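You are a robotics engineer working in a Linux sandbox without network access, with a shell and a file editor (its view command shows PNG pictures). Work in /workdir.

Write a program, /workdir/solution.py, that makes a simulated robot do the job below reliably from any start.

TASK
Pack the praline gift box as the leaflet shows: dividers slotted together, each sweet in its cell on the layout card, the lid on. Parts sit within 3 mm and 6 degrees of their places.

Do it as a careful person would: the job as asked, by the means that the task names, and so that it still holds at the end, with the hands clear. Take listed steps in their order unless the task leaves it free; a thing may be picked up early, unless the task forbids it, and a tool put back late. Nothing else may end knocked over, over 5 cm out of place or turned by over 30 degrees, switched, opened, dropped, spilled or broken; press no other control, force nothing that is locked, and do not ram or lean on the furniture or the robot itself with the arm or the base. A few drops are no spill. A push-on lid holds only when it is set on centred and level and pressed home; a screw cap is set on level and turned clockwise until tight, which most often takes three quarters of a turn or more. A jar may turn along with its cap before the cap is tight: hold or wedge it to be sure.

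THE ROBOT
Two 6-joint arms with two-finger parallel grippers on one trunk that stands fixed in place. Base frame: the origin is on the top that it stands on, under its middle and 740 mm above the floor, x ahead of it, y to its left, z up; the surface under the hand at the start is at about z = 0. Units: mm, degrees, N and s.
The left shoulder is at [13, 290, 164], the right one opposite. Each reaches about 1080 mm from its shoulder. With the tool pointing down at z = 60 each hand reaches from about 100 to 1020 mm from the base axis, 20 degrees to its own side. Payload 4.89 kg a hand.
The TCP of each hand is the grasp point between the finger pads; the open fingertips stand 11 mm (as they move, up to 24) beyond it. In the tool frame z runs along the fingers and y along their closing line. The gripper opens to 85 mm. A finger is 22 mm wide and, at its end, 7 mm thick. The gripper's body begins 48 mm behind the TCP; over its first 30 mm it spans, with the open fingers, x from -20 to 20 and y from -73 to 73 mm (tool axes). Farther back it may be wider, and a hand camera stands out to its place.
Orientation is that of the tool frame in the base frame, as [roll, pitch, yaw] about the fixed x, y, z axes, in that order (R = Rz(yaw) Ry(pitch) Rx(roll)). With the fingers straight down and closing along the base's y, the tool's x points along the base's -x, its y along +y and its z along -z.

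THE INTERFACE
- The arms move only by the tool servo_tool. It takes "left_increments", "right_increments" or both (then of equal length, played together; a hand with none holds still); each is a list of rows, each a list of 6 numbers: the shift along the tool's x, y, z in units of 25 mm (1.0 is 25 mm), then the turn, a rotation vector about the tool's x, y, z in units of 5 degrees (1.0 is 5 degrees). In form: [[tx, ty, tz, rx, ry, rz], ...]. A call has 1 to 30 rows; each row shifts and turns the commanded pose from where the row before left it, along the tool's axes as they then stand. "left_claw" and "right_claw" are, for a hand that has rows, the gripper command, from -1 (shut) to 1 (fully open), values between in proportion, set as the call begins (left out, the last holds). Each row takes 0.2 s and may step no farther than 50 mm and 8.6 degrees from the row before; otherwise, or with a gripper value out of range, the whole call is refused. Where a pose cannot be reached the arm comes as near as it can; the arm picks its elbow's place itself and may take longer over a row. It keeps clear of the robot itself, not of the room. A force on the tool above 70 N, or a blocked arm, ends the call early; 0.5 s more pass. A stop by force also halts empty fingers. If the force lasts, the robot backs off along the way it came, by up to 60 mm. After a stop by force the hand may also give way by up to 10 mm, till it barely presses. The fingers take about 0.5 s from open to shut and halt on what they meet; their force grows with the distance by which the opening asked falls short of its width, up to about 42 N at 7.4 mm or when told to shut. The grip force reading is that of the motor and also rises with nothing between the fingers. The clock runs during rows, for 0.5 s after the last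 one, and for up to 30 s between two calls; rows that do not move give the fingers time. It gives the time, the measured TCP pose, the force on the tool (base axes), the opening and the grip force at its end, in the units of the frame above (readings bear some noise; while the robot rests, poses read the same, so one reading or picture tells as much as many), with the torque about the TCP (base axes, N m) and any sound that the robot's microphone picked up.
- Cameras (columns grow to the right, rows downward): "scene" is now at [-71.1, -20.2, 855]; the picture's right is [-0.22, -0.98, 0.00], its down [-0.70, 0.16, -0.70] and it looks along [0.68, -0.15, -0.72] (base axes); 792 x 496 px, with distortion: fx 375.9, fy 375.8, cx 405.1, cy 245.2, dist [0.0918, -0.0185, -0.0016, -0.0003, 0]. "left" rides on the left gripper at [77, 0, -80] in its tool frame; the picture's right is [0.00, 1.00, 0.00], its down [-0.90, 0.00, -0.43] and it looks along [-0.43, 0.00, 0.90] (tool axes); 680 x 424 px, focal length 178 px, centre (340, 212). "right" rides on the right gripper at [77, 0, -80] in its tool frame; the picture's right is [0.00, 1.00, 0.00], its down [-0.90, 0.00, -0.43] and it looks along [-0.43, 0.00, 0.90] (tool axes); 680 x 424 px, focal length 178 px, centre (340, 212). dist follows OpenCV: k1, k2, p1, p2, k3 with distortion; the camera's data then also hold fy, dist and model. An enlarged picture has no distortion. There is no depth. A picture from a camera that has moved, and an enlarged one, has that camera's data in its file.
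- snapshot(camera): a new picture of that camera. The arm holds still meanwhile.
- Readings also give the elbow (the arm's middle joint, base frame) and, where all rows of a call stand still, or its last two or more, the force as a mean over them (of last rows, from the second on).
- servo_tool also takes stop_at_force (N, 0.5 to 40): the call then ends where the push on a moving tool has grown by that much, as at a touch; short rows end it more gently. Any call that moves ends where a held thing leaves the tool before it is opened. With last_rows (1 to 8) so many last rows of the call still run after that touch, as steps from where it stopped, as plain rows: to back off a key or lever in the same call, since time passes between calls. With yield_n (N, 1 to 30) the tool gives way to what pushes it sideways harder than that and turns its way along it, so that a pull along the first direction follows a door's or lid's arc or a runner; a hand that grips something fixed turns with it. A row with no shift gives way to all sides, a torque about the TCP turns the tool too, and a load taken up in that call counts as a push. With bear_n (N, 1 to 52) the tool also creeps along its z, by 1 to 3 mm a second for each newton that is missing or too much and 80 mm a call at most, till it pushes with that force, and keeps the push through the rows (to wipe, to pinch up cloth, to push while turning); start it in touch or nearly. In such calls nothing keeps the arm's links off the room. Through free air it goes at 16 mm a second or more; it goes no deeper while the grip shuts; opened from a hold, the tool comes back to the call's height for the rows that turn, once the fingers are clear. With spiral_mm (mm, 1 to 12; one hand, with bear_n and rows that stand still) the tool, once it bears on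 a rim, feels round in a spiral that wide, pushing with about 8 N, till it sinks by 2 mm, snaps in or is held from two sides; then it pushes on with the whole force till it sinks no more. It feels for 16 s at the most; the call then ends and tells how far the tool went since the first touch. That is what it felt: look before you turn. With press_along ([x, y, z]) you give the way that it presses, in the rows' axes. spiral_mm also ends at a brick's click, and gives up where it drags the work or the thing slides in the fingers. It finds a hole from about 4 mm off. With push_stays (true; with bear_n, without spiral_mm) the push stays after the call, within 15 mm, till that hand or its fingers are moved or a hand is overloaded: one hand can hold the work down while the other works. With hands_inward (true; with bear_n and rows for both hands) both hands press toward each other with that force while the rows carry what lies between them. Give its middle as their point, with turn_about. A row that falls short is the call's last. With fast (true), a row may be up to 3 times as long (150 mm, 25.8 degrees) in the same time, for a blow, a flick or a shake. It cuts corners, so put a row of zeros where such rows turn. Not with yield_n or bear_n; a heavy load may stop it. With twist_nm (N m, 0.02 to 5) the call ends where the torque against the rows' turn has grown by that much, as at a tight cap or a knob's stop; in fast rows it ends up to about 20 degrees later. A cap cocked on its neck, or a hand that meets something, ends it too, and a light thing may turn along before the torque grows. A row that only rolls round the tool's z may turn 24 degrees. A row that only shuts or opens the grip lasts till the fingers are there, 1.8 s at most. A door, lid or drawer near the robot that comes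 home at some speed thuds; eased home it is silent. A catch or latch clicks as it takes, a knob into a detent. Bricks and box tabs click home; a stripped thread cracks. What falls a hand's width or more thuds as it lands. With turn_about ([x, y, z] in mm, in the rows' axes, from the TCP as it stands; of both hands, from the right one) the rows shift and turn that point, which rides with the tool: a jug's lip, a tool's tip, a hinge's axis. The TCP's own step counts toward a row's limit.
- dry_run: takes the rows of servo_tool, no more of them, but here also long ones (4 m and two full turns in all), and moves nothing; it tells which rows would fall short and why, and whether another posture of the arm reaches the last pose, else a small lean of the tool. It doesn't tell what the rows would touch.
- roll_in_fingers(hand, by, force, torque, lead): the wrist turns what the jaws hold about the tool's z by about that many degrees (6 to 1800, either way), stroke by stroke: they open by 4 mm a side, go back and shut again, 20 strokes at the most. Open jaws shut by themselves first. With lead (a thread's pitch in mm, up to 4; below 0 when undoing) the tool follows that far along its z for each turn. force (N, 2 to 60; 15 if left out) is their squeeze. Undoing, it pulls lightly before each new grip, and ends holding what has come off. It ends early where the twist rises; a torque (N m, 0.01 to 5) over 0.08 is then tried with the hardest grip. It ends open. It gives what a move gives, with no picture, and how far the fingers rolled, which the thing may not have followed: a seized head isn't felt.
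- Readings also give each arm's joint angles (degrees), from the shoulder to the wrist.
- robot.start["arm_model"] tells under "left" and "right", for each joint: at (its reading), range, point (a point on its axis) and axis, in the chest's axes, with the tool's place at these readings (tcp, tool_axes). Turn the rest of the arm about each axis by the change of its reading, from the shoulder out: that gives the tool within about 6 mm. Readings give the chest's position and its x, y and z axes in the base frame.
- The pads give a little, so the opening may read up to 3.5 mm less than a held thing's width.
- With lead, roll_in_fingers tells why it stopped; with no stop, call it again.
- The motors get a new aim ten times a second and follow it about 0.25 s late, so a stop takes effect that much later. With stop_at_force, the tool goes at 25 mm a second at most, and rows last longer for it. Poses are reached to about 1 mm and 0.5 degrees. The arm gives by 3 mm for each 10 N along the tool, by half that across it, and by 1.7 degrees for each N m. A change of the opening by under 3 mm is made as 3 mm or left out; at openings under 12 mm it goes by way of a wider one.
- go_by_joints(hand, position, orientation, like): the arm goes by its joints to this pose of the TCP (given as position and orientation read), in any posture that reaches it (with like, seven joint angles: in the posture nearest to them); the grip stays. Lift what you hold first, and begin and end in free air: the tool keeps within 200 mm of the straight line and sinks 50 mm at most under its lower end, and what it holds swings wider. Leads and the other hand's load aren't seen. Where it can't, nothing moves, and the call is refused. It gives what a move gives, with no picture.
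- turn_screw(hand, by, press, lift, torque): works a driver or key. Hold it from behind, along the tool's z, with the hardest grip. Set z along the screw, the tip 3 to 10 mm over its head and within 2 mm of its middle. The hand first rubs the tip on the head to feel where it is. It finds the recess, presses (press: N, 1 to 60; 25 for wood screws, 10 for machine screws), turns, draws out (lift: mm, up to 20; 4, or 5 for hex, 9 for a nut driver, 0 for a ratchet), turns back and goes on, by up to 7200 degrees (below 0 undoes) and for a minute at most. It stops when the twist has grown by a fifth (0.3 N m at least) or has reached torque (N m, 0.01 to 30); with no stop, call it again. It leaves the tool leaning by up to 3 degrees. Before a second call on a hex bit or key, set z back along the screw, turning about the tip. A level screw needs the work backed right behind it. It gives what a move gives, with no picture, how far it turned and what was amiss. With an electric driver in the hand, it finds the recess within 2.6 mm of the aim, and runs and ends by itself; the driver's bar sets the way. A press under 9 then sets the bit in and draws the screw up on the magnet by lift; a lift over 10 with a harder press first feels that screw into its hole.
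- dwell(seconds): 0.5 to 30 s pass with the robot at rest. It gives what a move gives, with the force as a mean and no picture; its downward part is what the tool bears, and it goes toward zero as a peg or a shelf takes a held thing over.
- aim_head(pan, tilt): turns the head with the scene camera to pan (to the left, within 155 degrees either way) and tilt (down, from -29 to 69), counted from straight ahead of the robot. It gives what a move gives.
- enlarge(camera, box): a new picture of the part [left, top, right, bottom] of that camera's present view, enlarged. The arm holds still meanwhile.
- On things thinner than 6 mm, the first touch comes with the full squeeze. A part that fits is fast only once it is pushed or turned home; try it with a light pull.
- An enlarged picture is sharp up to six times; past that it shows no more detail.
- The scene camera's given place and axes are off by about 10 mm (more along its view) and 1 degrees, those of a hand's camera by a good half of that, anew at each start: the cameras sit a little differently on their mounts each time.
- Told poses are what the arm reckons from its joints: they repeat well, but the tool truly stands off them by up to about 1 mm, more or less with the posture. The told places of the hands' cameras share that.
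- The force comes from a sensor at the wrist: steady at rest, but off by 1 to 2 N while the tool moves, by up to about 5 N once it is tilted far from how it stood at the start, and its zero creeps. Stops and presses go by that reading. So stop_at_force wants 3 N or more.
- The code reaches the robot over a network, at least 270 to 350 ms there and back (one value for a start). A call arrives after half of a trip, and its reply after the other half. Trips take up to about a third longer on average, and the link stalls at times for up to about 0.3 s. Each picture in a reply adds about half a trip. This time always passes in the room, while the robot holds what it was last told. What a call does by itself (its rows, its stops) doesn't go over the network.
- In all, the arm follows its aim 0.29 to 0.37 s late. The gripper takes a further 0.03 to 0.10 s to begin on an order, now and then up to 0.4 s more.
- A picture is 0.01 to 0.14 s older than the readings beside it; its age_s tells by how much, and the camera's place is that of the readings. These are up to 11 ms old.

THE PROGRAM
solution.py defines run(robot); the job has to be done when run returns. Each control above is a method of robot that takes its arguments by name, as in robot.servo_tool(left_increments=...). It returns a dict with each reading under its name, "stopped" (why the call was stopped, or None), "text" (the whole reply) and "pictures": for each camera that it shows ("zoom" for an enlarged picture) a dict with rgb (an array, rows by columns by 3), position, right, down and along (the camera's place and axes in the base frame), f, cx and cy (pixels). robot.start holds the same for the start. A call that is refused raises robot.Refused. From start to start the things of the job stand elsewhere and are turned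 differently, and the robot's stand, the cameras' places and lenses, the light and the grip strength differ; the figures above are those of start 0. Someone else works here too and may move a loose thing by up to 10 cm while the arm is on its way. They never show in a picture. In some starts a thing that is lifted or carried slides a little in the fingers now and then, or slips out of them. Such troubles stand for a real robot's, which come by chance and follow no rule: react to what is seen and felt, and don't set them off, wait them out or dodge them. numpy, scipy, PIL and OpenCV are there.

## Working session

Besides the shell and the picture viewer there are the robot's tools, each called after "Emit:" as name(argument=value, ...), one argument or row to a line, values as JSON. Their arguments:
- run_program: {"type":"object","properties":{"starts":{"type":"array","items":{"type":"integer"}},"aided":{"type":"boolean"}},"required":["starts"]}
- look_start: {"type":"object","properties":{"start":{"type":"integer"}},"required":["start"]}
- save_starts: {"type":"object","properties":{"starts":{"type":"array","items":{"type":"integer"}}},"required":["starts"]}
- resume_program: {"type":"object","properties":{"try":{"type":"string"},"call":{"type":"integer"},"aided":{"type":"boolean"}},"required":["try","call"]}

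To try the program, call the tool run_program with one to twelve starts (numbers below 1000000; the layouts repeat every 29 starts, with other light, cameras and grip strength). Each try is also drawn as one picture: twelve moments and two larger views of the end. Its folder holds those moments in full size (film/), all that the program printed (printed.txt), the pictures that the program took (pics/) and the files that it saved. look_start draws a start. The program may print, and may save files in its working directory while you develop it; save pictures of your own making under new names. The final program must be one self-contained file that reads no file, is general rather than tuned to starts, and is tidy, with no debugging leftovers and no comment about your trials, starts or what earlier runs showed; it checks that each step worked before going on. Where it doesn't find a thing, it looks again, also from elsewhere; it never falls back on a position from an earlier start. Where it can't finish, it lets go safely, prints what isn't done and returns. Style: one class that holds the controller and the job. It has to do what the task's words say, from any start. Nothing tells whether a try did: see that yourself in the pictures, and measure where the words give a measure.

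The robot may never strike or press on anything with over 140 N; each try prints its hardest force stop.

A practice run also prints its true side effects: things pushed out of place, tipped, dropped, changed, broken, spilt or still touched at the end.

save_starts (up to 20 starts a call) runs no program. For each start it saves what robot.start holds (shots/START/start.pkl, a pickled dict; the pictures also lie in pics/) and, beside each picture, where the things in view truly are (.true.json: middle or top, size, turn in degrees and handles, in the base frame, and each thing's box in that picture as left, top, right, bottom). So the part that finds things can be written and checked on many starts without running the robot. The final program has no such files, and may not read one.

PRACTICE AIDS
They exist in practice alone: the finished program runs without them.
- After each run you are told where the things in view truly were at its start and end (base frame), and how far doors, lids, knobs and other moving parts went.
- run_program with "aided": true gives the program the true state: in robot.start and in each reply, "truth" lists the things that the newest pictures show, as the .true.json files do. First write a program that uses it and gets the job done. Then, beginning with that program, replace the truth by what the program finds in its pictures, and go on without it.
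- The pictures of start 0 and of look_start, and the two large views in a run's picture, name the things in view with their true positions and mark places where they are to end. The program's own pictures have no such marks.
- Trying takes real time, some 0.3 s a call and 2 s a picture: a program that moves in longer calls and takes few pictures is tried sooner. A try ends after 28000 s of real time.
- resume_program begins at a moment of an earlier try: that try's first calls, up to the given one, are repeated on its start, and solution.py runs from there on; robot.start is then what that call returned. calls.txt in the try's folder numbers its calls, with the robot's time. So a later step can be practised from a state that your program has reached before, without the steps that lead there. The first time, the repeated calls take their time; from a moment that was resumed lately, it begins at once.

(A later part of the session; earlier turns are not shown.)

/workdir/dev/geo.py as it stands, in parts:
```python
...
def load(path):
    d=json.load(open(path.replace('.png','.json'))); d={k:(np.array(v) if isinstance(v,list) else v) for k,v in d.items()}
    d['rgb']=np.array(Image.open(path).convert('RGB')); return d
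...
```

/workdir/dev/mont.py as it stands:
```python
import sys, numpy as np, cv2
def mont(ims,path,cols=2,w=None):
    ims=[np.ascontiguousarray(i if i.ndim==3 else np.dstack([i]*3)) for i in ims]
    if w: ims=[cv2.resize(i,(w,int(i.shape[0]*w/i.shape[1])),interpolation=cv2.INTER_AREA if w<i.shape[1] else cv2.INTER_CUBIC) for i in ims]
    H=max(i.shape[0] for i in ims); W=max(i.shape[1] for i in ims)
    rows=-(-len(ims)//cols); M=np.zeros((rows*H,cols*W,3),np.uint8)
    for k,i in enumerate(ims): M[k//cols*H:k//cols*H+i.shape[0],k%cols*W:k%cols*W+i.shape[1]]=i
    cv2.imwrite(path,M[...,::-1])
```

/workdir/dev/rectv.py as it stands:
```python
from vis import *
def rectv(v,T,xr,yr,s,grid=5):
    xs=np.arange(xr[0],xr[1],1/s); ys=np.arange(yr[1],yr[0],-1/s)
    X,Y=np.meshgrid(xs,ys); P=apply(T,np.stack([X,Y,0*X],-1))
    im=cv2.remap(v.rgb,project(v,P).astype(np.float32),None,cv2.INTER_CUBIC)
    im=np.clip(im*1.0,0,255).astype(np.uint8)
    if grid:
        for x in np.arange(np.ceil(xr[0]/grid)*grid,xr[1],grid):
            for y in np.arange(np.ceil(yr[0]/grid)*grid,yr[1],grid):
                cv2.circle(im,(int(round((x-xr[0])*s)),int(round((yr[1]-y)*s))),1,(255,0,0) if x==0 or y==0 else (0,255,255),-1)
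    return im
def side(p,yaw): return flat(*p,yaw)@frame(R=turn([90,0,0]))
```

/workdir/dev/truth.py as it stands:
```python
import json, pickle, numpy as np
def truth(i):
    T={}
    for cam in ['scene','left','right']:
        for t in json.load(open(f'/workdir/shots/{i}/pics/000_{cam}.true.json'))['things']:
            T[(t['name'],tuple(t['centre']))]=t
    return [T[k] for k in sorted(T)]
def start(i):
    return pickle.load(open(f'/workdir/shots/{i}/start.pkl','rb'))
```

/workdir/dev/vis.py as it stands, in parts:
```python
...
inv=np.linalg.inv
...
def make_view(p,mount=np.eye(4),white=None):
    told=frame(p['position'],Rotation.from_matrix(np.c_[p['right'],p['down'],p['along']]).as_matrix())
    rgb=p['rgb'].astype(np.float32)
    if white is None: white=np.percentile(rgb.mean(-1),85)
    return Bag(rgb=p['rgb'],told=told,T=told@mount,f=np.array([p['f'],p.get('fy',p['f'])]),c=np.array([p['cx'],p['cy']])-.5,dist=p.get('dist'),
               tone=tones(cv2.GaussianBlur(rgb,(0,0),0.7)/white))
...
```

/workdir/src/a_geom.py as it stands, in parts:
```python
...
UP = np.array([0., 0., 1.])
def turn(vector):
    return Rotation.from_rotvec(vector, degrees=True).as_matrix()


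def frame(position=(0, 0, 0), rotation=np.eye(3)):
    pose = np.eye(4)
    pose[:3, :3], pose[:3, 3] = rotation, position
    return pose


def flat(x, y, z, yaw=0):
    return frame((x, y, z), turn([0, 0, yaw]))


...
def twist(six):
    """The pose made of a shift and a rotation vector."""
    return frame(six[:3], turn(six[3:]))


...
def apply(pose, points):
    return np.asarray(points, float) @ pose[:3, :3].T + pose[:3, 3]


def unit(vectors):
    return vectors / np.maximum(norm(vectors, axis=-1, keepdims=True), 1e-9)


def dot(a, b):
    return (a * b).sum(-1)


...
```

View /workdir/dev/a.png

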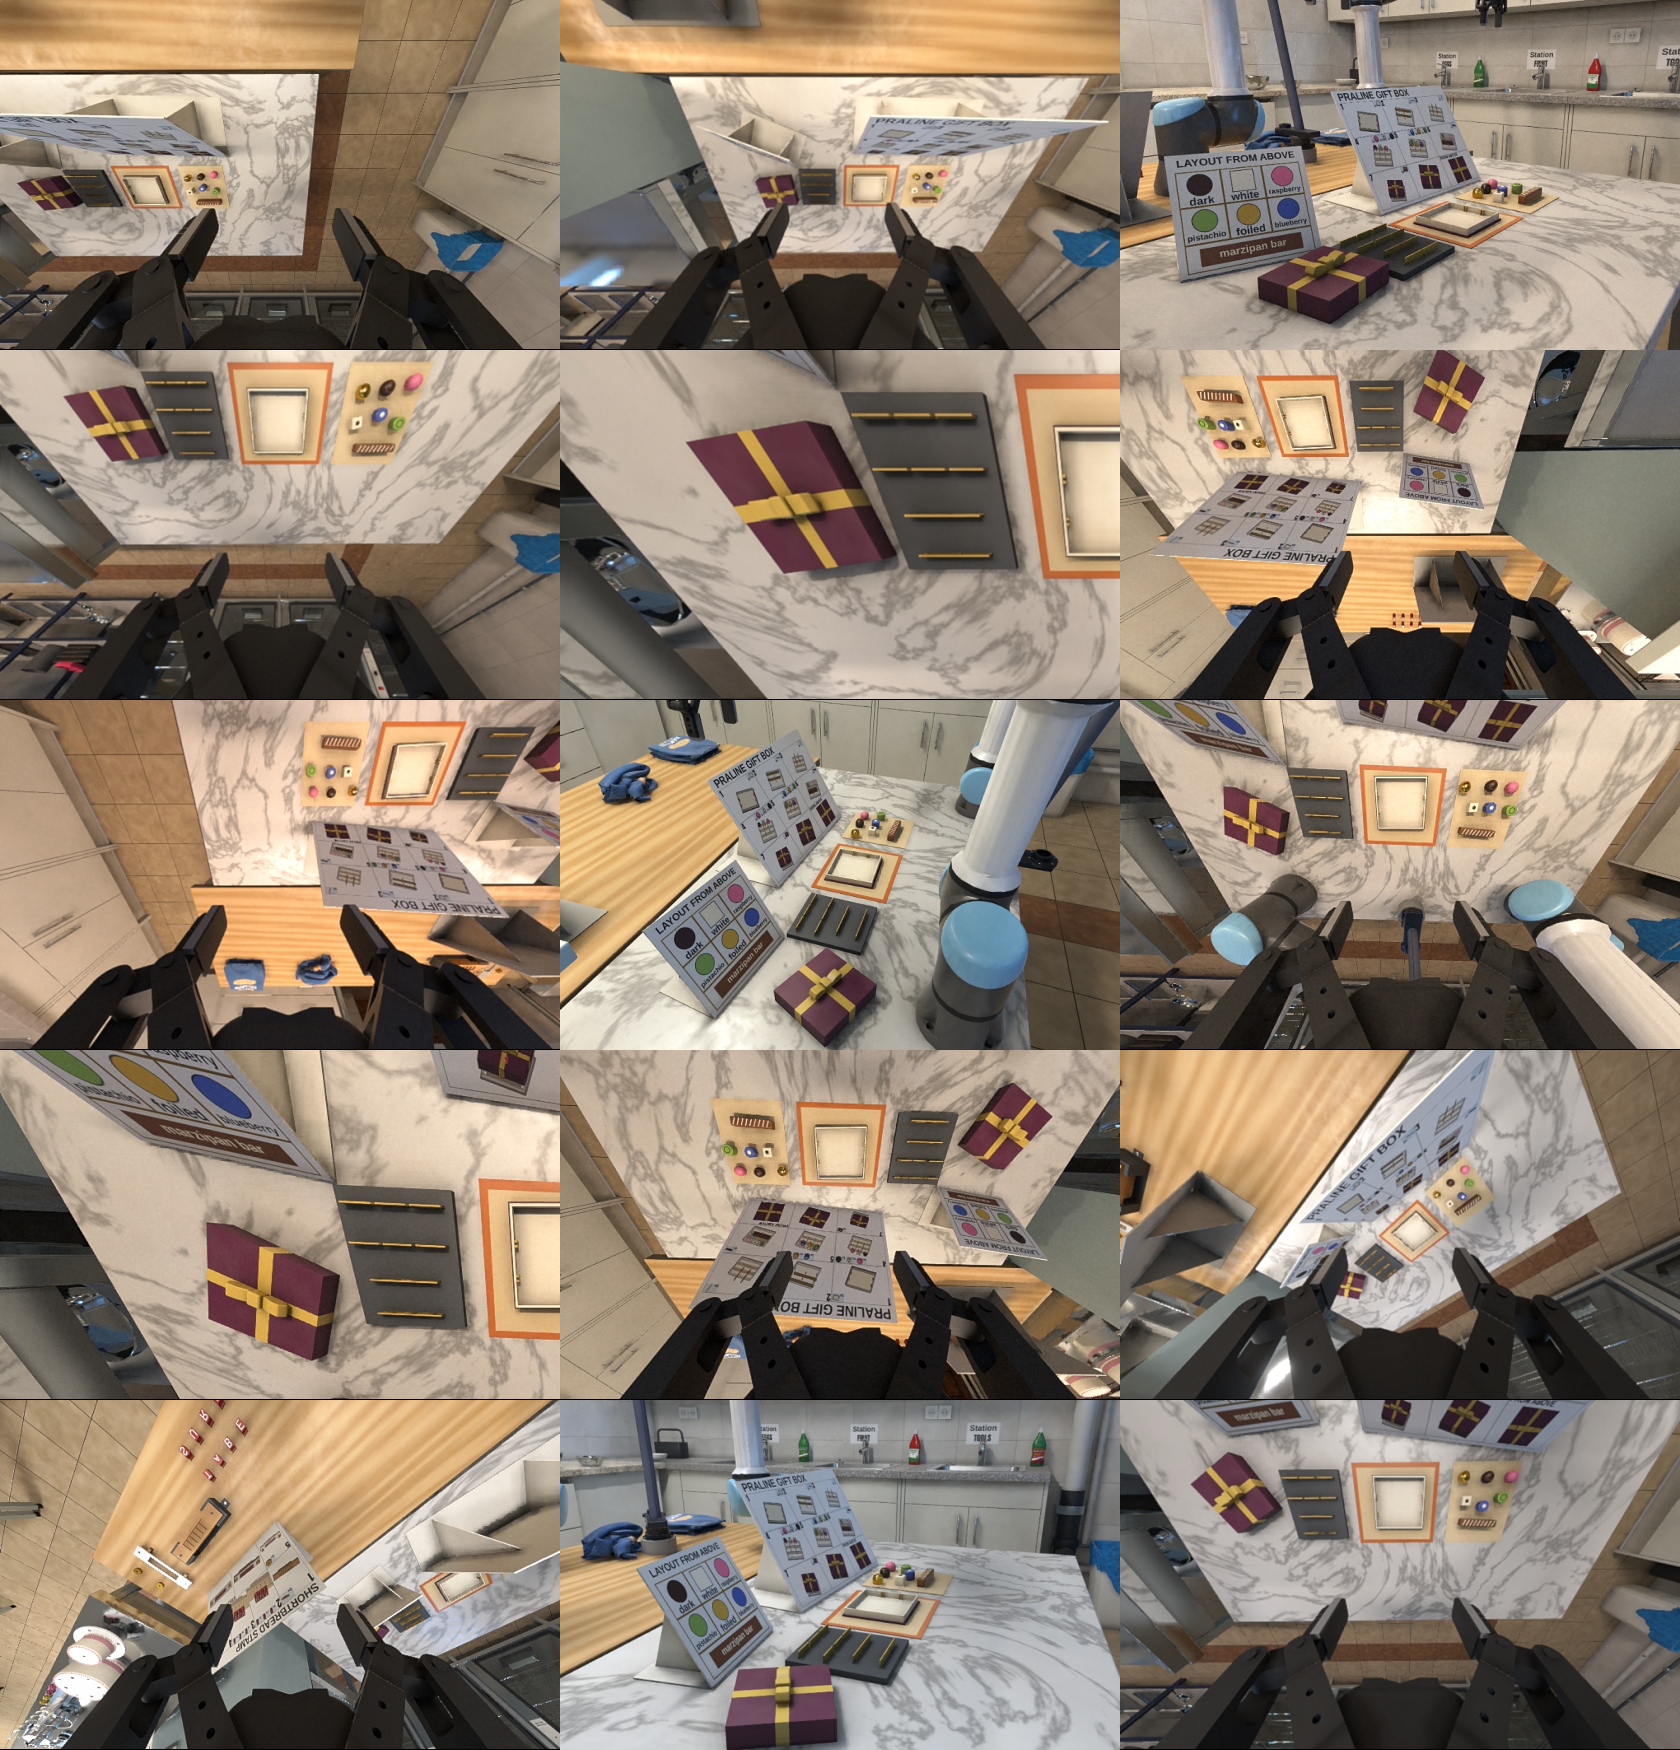

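```bash
cd /workdir/dev && cat > u1.py <<'E'
from rectv import *
from mont import *
from truth import *
import pickle
ims=[]
for run,i in (('018_start32',3),('018_start35',6)):
  L=pickle.load(open(f'../runs/{run}/log.pkl','rb'))
  for l in L:
    if l['tag']=='over1' or (l['cam']=='scene'):
        v=make_view(l['pic'])
        for t in truth(i):
            if t['name'] in('praline leaflet','layout card'):
                T=flat(*t['centre'][:2],0,t['yaw'])@frame((0,-t['size'][1]/2,0),turn([60,0,0]))
                if 'card' in t['name']: ims.append(rectv(v,T,(-120,120),(-10,220),1.7,20))
                else: ims.append(rectv(v,T,(-220,220),(-10,320),1.2,20))
mont(ims,'a.png',4)
E
python3 u1.py
```

```text
(no output)
```

View /workdir/dev/a.png

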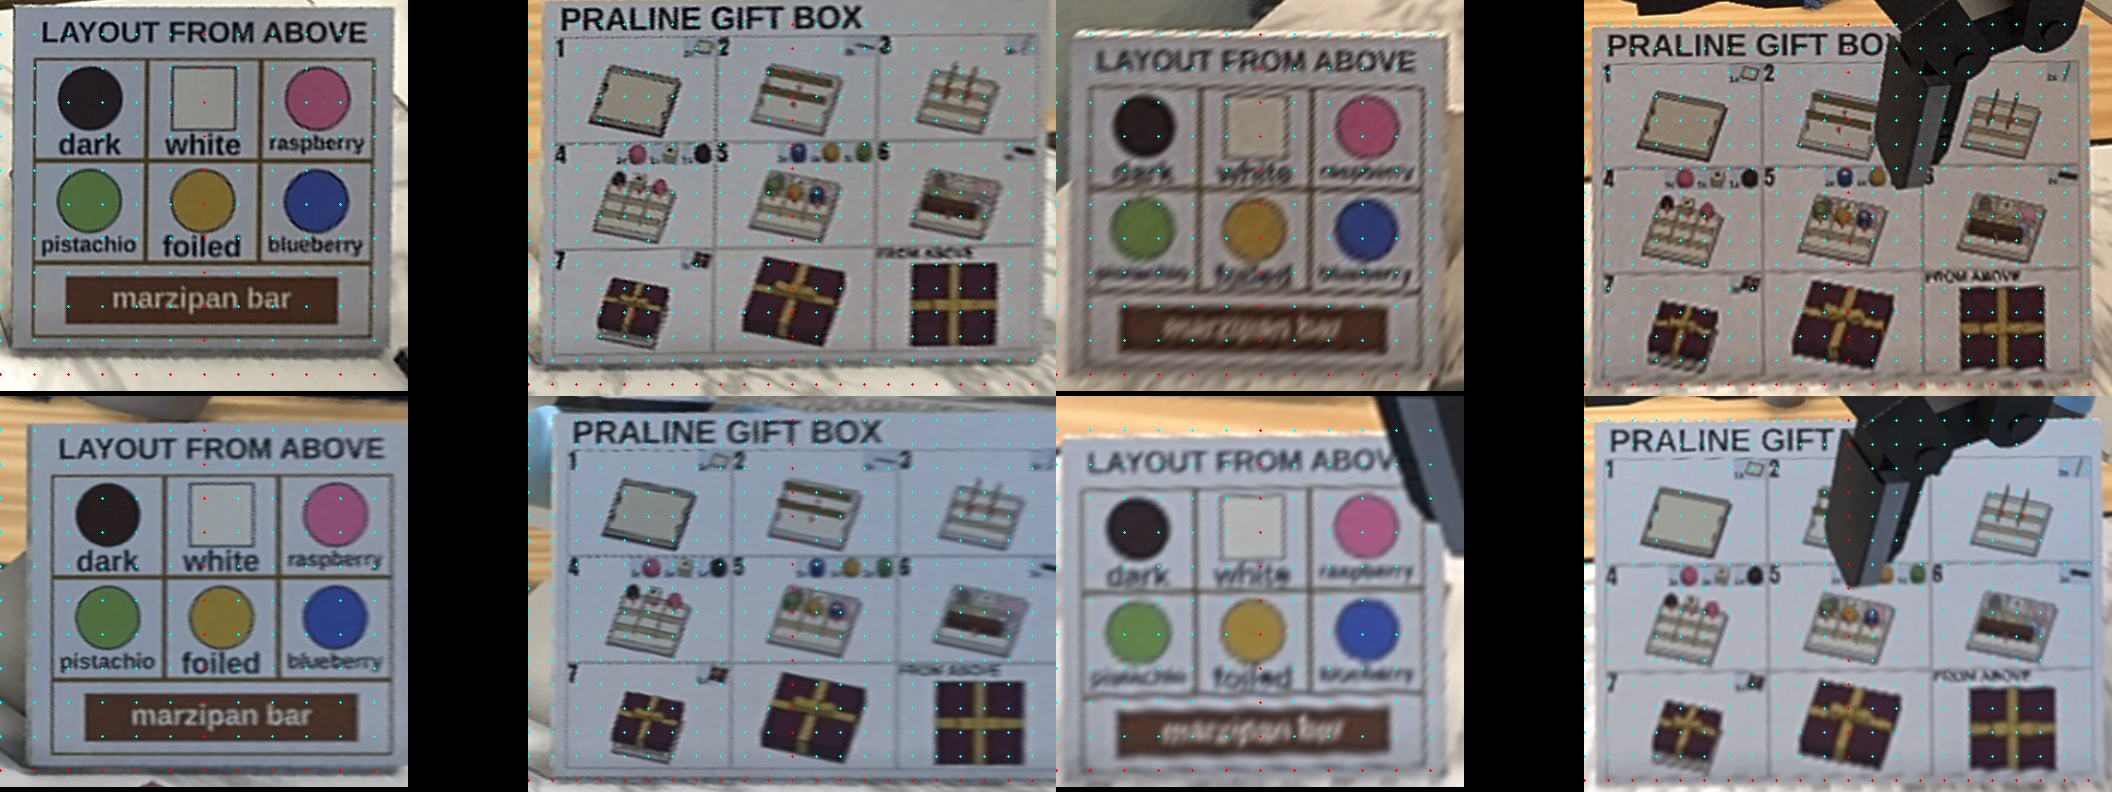

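```bash
cd /workdir
cat > src/b_vision.py <<'E'


# ---------------------------------------------------------------- shapes

def solid(points, colour):
    """A convex part: its face planes, and its edges with the two faces that meet there."""
    hull = ConvexHull(points)
    planes, face = np.unique(hull.equations.round(5), axis=0, return_inverse=True)
    edges, sides = [], []
    for i, (corners, neighbours) in enumerate(zip(hull.simplices, hull.neighbors)):
        for k, j in enumerate(neighbours):
            if i < j and planes[face[i], :3] @ planes[face[j], :3] < 0.9999:
                edges.append(hull.points[np.delete(corners, k)])
                sides.append((face[i], face[j]))
    return Bag(points=hull.points, planes=planes, edges=np.array(edges), sides=np.array(sides), colour=colour)


def block(xs, ys, zs, colour):
    return solid(list(product(xs, ys, zs)), colour)


def slab(length, width, top, colour, bottom=0):
    return block((-length / 2, length / 2), (-width / 2, width / 2), (bottom, top), colour)


def lathe(profile, colour, sides=24):
    """A part that is turned round z from (radius, height) pairs."""
    angles = np.arange(sides) * 2 * np.pi / sides
    return solid([(r * np.cos(a), r * np.sin(a), z) for r, z in profile for a in angles], colour)


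def moved(pose, parts):
    return [solid(apply(pose, part.points), part.colour) for part in parts]


def cast(eye, rays, bodies, ground):
    """Depth and shaded colour of what each ray meets among the bodies, which are (parts, pose) pairs."""
    depth, colour = np.full(len(rays), np.inf), np.tile(np.array(ground, float), (len(rays), 1))
    for parts, pose in bodies:
        origin, directions = apply(inv(pose), eye), rays @ pose[:3, :3]
        for part in parts:
            rate = directions @ part.planes[:, :3].T
            rate[abs(rate) < 1e-9] = 1e-9
            crossing = -(part.planes[:, :3] @ origin + part.planes[:, 3]) / rate
            entry = np.where(rate < 0, crossing, -np.inf)
            near = entry.max(1)
            hit = (near > 0) & (near < depth) & (near < np.where(rate > 0, crossing, np.inf).min(1))
            light = 0.62 + 0.38 * part.planes[entry[hit].argmax(1), :3] @ pose[2, :3]
            depth[hit], colour[hit] = near[hit], np.outer(light, part.colour)
    return depth, colour


def skin(parts, ground, margin, count=6000):
    """Points and colours that a thing and the ground round it show from above."""
    corners = np.vstack([part.points for part in parts])
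    spots = np.random.default_rng(0).uniform(corners.min(0) - margin, corners.max(0) + margin, (count, 3))
    eye = 1e5 * UP
    rays = spots * [1, 1, 0] - eye
    depth, colours = cast(eye, rays, [(parts, np.eye(4))], ground)
    return eye + rays * np.minimum(depth, 1)[:, None], colours


# ---------------------------------------------------------------- pictures

def tones(rgb):
    """Brightness and two colour ratios; edges are measured in these."""
    r, g, b = np.moveaxis(np.asarray(rgb, np.float32), -1, 0)
    grey = (r + g + b) / 3
    return np.stack([grey, 0.6 * (r - g) / (grey + 0.06), 0.6 * ((r + g) / 2 - b) / (grey + 0.06)], -1)


def shades(rgb):
    """Logarithmic brightness and colour, whose differences don't change with exposure or colour cast."""
    r, g, b = np.moveaxis(np.log(np.asarray(rgb, np.float32) + 0.07), -1, 0)
    return np.stack([(r + g + b) / 3, 1.5 * (r - g), 1.3 * ((r + g) / 2 - b)], -1)


def view_of(picture, mount=np.eye(4), fingers=()):
    axes = Rotation.from_matrix(np.c_[picture['right'], picture['down'], picture['along']])
    told = frame(picture['position'], axes.as_matrix())
    rgb = cv2.GaussianBlur(picture['rgb'].astype(np.float32), (0, 0), 0.7)
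    return Bag(told=told, pose=told @ mount, fingers=list(fingers), size=np.array(rgb.shape[1::-1]),
               tones=tones(rgb / np.percentile(rgb.mean(-1), 85)), shades=shades(rgb / 255),
               focal=np.array([picture['f'], picture.get('fy', picture['f'])]),
               centre=np.array([picture['cx'], picture['cy']]) - 0.5, distortion=picture.get('dist'))


def project(view, points, pose=None):
    local = apply(inv(view.pose if pose is None else pose), points)
    x, y = np.moveaxis(local[..., :2] / np.maximum(local[..., 2:], 1e-3), -1, 0)
    if view.distortion is not None:
        k1, k2, p1, p2, k3 = view.distortion
        r = np.minimum(x * x + y * y, 3)
        gain = 1 + r * (k1 + r * (k2 + r * k3))
        x, y = x * gain + 2 * p1 * x * y + p2 * (r + 2 * x * x), y * gain + 2 * p2 * x * y + p1 * (r + 2 * y * y)
    return np.stack([x, y], -1) * view.focal + view.centre


def inside(view, pixels):
    return ((pixels > 2) & (pixels < view.size - 3)).all(-1)


def sample(image, pixels):
    """The image's values at a two-dimensional array of pixels."""
    return cv2.remap(image, pixels.astype(np.float32), None, cv2.INTER_LINEAR, borderMode=cv2.BORDER_REPLICATE)


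# ---------------------------------------------------------------- finding a thing by its colours

def marks_of(parts, ground, margin, each=30):
    """A few points of every colour that a thing shows from above, with the shades expected there."""
    points, colours = skin(parts, ground, margin)
    hues = np.unique(unit(colours).round(3), axis=0, return_inverse=True)[1].ravel()
    chosen = np.concatenate([np.flatnonzero(hues == hue)[:each] for hue in np.unique(hues)])
    expected = shades(colours[chosen])
    return Bag(points=points[chosen], shades=expected - expected.mean(0))


def likeness(view, marks, centre, reach, step, yaws):
    """How well the marks agree with the view, up to 1, for each yaw and each place on a grid round the centre."""
    half = int(np.ceil(reach / step))
    border = int(norm(marks.points[:, :2], axis=1).max() / step) + 1
    axis = np.arange(-half - border, half + border + 1) * step
    grid = centre + np.stack(np.meshgrid(axis, axis, 0, indexing='ij'), -1)[:, :, 0]
    heights = np.round(marks.points[:, 2] / step) * step
    backdrop, layers = np.median(view.shades[::8, ::8], axis=(0, 1)), {}
    for height in set(heights):
        pixels = project(view, grid + height * UP)
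        layer = (sample(view.shades, pixels) - backdrop) * inside(view, pixels)[..., None]
        layers[height] = np.stack([*np.moveaxis(layer, -1, 0), dot(layer, layer)])
    span, scores = 2 * half + 1, []
    for yaw in yaws:
        cells = np.round(apply(flat(0, 0, 0, yaw), marks.points)[:, :2] / step).astype(int) + border
        sums, agreed = np.zeros((4, span, span), np.float32), np.zeros((3, span, span), np.float32)
        for (i, j), height, expected in zip(cells, heights, marks.shades):
            seen = layers[height][:, i:i + span, j:j + span]
            sums += seen
            agreed += seen[:3] * expected[:, None, None]
        spread = sums[3] - (sums[:3] ** 2).sum(0) / len(cells)
        scores.append(2 * agreed.sum(0) / (spread + (marks.shades ** 2).sum()))
    return np.array(scores), grid[border:-border, border:-border]


def search(view, kind, centre, reach, count=1):
    """The likeliest poses of a kind of thing within reach of the centre, each with its likeness."""
    radius = norm(kind.marks.points[:, :2], axis=1).max()
    stride = np.degrees(2 * kind.step / radius)
    yaws = np.linspace(0, kind.period, int(np.ceil(kind.period / stride)), endpoint=False)
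    scores, grid = likeness(view, kind.marks, centre, reach, kind.step, yaws)
    found = []
    for _ in range(count):
        k, i, j = np.unravel_index(scores.argmax(), scores.shape)
        scores[:, norm(grid - grid[i, j], axis=2) < 20] = -1
        near = yaws[k] + np.linspace(-stride, stride, 9)
        fine, places = likeness(view, kind.marks, grid[i, j], 2 * kind.step, kind.step / 3, near)
        k, i, j = np.unravel_index(fine.argmax(), fine.shape)
        found.append(Bag(pose=flat(*places[i, j], near[k]), likeness=fine.max()))
    return found


# ---------------------------------------------------------------- measuring a thing by its edges

def outline(view, parts, pose, others, ground, spacing=2.):
    """Points on the edges that a thing should show in the view, with the change of tone across each."""
    eye = view.pose[:3, 3]
    local_eye, points, directions = apply(inv(pose), eye), [], []
    for part in parts:
        facing = (part.planes[:, :3] @ local_eye + part.planes[:, 3] > 0)[part.sides]
        normals = part.planes[part.sides, :3]
        crease = facing.all(1) & (dot(normals[:, 0], normals[:, 1]) < 0.75)
        for start, end in part.edges[(facing[:, 0] != facing[:, 1]) | crease]:
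            count = int(np.clip(round(norm(end - start) / spacing), 1, 40))
            points.append(start + (np.arange(count)[:, None] + 0.5) / count * (end - start))
            directions.append(np.tile(unit(end - start), (count, 1)))
    points, directions = np.vstack(points), np.vstack(directions) @ pose[:3, :3].T
    world = apply(pose, points)
    aside = 0.25 * unit(np.cross(world - eye, directions))
    bodies = [(parts, pose), *others, *view.fingers]
    (depth_a, colour_a), (depth_b, colour_b) = (cast(eye, world + s * aside - eye, bodies, ground) for s in (1, -1))
    pixels = project(view, world)
    along = project(view, world + 0.1 * directions) - pixels
    normal = unit(along[:, ::-1] * [1, -1])
    across = dot(project(view, world + aside) - pixels, normal)
    contrast = tones(colour_a) - tones(colour_b)
    in_sight = (1 - np.maximum(depth_a, depth_b)) * norm(world - eye, axis=1) < 1
    keep = inside(view, pixels) & in_sight & (norm(contrast, axis=1) > 0.08) & (norm(along, axis=1) > 0.1 * abs(across))
    return Bag(view=view, points=points[keep], pixels=pixels[keep], contrast=unit(contrast[keep]),
               normal=(normal * np.sign(across)[:, None])[keep], scale=abs(across[keep]) / 0.25)


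def responses(edges, reach, steps):
    """Pixel offsets across each edge point, and how strongly the expected change of tone shows there."""
    offsets = np.linspace(-reach, reach, steps) * edges.scale[:, None]
    normal = edges.normal[:, None]
    pixels = edges.pixels[:, None] + offsets[..., None] * normal
    across = normal * np.maximum(0.8, offsets[:, 1] - offsets[:, 0])[:, None, None]
    along = normal[..., ::-1] * [1, -1] * np.minimum(0.5 * edges.scale, 2.5)[:, None, None]
    change = sum(s * sample(edges.view.tones, pixels + k * along + s * across) for k in (-1, 0, 1) for s in (1, -1))
    return offsets, dot(change / 3, edges.contrast[:, None]) * inside(edges.view, pixels)


def match(edges, reach):
    """Notes for each edge point where the picture shows it, and how clearly."""
    offsets, response = responses(edges, reach + 0.3, 41)
    middle = response[:, 1:-1]
    peaks = middle * ((middle >= response[:, :-2]) & (middle > response[:, 2:]))
    nearness = np.exp(-0.5 * (offsets[:, 1:-1] / edges.scale[:, None] / reach) ** 2)
    rows, best = np.arange(len(peaks)), (peaks * nearness).argmax(1)
    a, b, c = (response[rows, best + k] for k in range(3))
    fraction = np.clip((a - c) / np.minimum(2 * (a - 2 * b + c), -1e-6), -0.5, 0.5)
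    shift = offsets[rows, best + 1] + fraction * (offsets[:, 1] - offsets[:, 0])
    edges.found = edges.pixels + shift[:, None] * edges.normal
    edges.weight = np.clip((peaks[rows, best] - 0.015) / 0.06, 0, 1)
    return edges


def misfit(edges, pose, camera=None):
    """By how many mm the thing's edges at this pose miss those that were matched."""
    return dot(project(edges.view, apply(pose, edges.points), camera) - edges.found, edges.normal) / edges.scale


def vote(edges, pose, moves, spans, grain=0.8):
    """The pose, within the spans of the given moves, at which most edge points meet an edge of the picture."""
    edges.found = edges.pixels
    slopes = np.stack([misfit(edges, pose @ twist(0.01 * move)) / 0.01 for move in moves], 1)
    strides = grain / np.maximum(np.percentile(abs(slopes), 90, axis=0), 0.05)
    axes = [np.linspace(-span, span, 2 * int(np.ceil(span / stride)) + 1) for span, stride in zip(spans, strides)]
    grid = np.stack(np.meshgrid(*axes), -1).reshape(-1, len(axes)).astype(np.float32)
    reach = (abs(slopes) @ spans).max() + grain
    steps = 2 * int(2 * reach / grain) + 1
    support = cv2.dilate(np.tanh(responses(edges, reach, steps)[1] / 0.12).astype(np.float32), np.ones((1, 2)))
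    score = np.zeros(len(grid), np.float32)
    for slope, row in zip((slopes * (steps - 1) / 2 / reach).astype(np.float32), support):
        score += row[(grid @ slope + (steps + 1) / 2).astype(np.int32).clip(0, steps - 1)]
    return pose @ twist(grid[score.argmax()] @ moves)


def solve(residuals, weights, count, scale, rounds=4):
    """Least squares in which residuals far beyond the scale count for little."""
    x = np.zeros(count)
    for _ in range(rounds):
        r = residuals(x)
        slopes = np.stack([(residuals(x + 0.01 * e) - r) / 0.01 for e in np.eye(count)], 1)
        w = weights / (1 + (r / scale) ** 2) ** 2
        x -= np.linalg.solve(slopes.T @ (slopes * w[:, None]) + 0.01 * np.eye(count), slopes.T @ (w * r) + 0.01 * x)
    return x


def fit(views, parts, pose, moves, spans, others, ground):
    """Fits a thing's edges to the views by the given moves; support is the least share of them that a view shows."""
    if spans:
        edges = outline(views[0], parts, pose, others, ground, 3.)
        if len(edges.points) > 8:
            pose = vote(edges, pose, moves[:len(spans)], np.array(spans, float))
    for reach in (1.2, 0.8, 0.5):
        outlines = [outline(view, parts, pose, others, ground) for view in views]
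        if min(len(edges.points) for edges in outlines) < 8:
            return Bag(pose=pose, support=0, outlines=[])
        weights = np.concatenate([match(edges, reach).weight for edges in outlines])
        pose = pose @ twist(solve(lambda x: np.concatenate([misfit(e, pose @ twist(x @ moves)) for e in outlines]),
                                  weights, len(moves), 0.7 * reach) @ moves)
    support = min(np.mean((e.weight > 0.3) & (abs(misfit(e, pose)) < 0.3 + 0.3 / e.scale)) for e in outlines)
    return Bag(pose=pose, support=support, outlines=outlines)
E
cd dev && cat > u2.py <<'E'
from rectv import *
from mont import *
from truth import *
import pickle
ims=[]
for run,i in (('018_start32',3),('018_start35',6),('018_start29',0)):
  L=pickle.load(open(f'../runs/{run}/log.pkl','rb'))
  T={t['name']:t for t in truth(i)}
  for l in L:
    if l['tag'] in('over0L','over0R'):
        ims.append(l['pic']['rgb'])
mont(ims,'a.png',2)
E
python3 u2.py
```

```text
(no output)
```

View /workdir/dev/a.png

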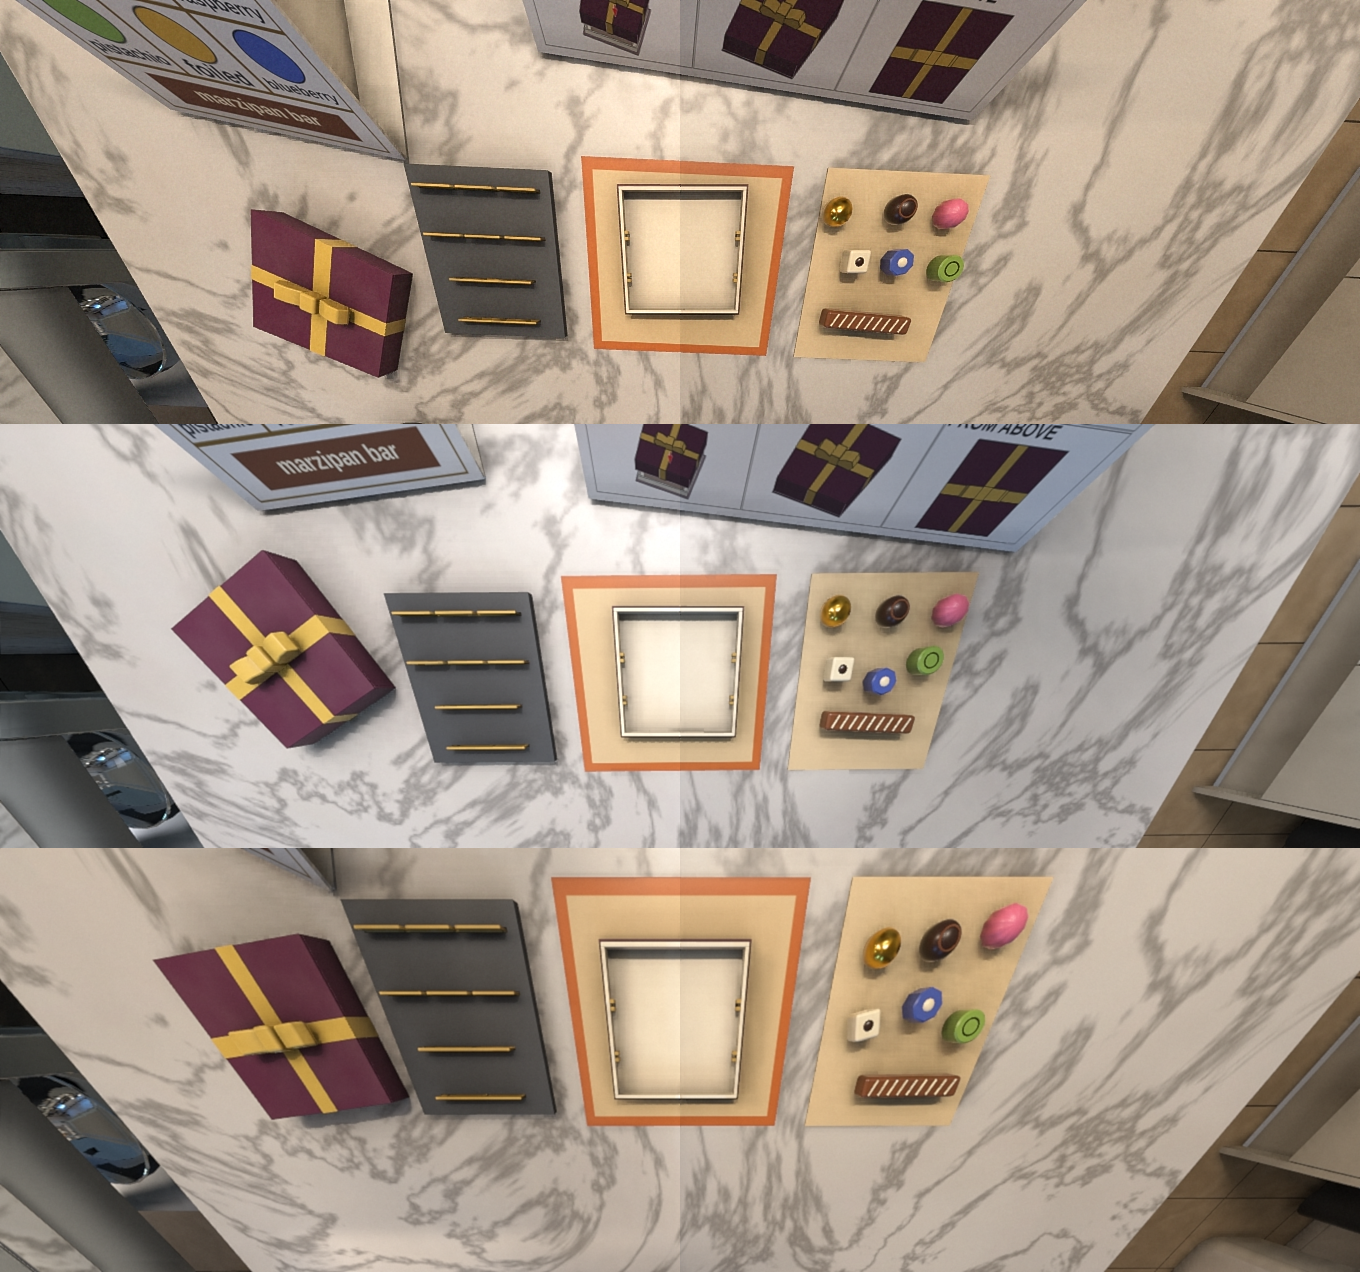

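```bash
cd /workdir/dev && ls ../src && python3 - <<'E'
import cv2,numpy as np
im=cv2.imread('a.png')[...,::-1].astype(float)
def c(x,y,r=2): return (im[y-r:y+r+1,x-r:x+r+1].reshape(-1,3).mean(0)/255)
for name,pts in dict(marble=[(560,800),(800,800)],tanmat=[(600,700),(750,700)],orange=[(620,581),(720,581)],floor=[(650,680),(700,680)],slate=[(470,690)],wine=[(230,640),(320,700)],ribbon=[(228,606)],board=[(850,750)],paper=[(605,470),(750,500)],dark=[(885,615)],rasp=[(950,608)],pist=[(917,660)],blue=[(870,680)],foil=[(832,616)],bar=[(826,722)],pic=[(965,510)],cardbar=[(260,462)]).items():
    print(name,[c(*p,1).round(2) for p in pts])
E
python3 t6.py; cd .. ; python3 - <<'E'
import sys,pickle
sys.path.insert(0,'dev')
from mont import *
L=pickle.load(open('runs/015_start1/log.pkl','rb'))
S=[l for l in L if l['tag']=='pre']+[l for l in L if l['tag']=='held']+[l for l in L if l['tag']=='all']
mont([l['pic']['rgb'] for l in S],'dev/a.png',4,420)
E
```

```text
a_geom.py
b_vision.py
marble [array([0.86, 0.84, 0.82]), array([0.8 , 0.77, 0.76])]
tanmat [array([0.93, 0.81, 0.64]), array([0.77, 0.67, 0.51])]
orange [array([0.91, 0.58, 0.42]), array([0.83, 0.53, 0.38])]
floor [array([1.  , 0.98, 0.89]), array([0.97, 0.91, 0.83])]
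slate [array([0.34, 0.33, 0.34])]
wine [array([0.43, 0.24, 0.32]), array([0.64, 0.49, 0.33])]
ribbon [array([0.94, 0.78, 0.39])]
board [array([0.82, 0.72, 0.57])]
paper [array([0.67, 0.68, 0.72]), array([0.57, 0.58, 0.61])]
dark [array([0.21, 0.15, 0.13])]
rasp [array([0.8 , 0.43, 0.55])]
pist [array([0.44, 0.5 , 0.27])]
blue [array([0.27, 0.28, 0.41])]
foil [array([0.55, 0.5 , 0.27])]
bar [array([0.48, 0.31, 0.21])]
pic [array([0.36, 0.32, 0.22])]
cardbar [array([0.3 , 0.21, 0.18])]
dark 5 [685.08  36.11   2.2 ] {0.0: 11.8, 2.0: 12.3, 8.0: 13.2, 12.0: 13.4, 15.0: 13.5, 18.0: 11.1, 20.5: 8.8, 22.5: 6.3, 24.0: 3.0}
foiled 6 [680.58 -32.93   2.2 ] {0.0: 12.0, 2.0: 12.3, 8.0: 13.2, 12.0: 13.5, 15.0: 13.3, 18.0: 12.2, 20.5: 11.3, 22.5: 6.4, 24.0: 3.0}
raspberry 3 [681.34  97.66   2.2 ] {0.0: 12.1, 2.0: 12.2, 8.0: 13.6, 12.0: 13.5, 15.0: 13.2, 18.0: 12.9, 20.5: 8.9, 22.5: 6.3, 24.0: 3.0}
pistachio 4 [732.52  92.88   2.2 ] {0.0: 13.2, 2.0: 13.2, 10.0: 11.7, 17.0: 10.0, 20.0: 14.0, 23.0: 12.4}
blueberry 6 [734.26  36.68   2.2 ] {0.0: 10.7, 2.0: 13.3, 10.0: 12.7, 17.0: 10.3, 20.0: 13.1, 23.0: 13.5}
```

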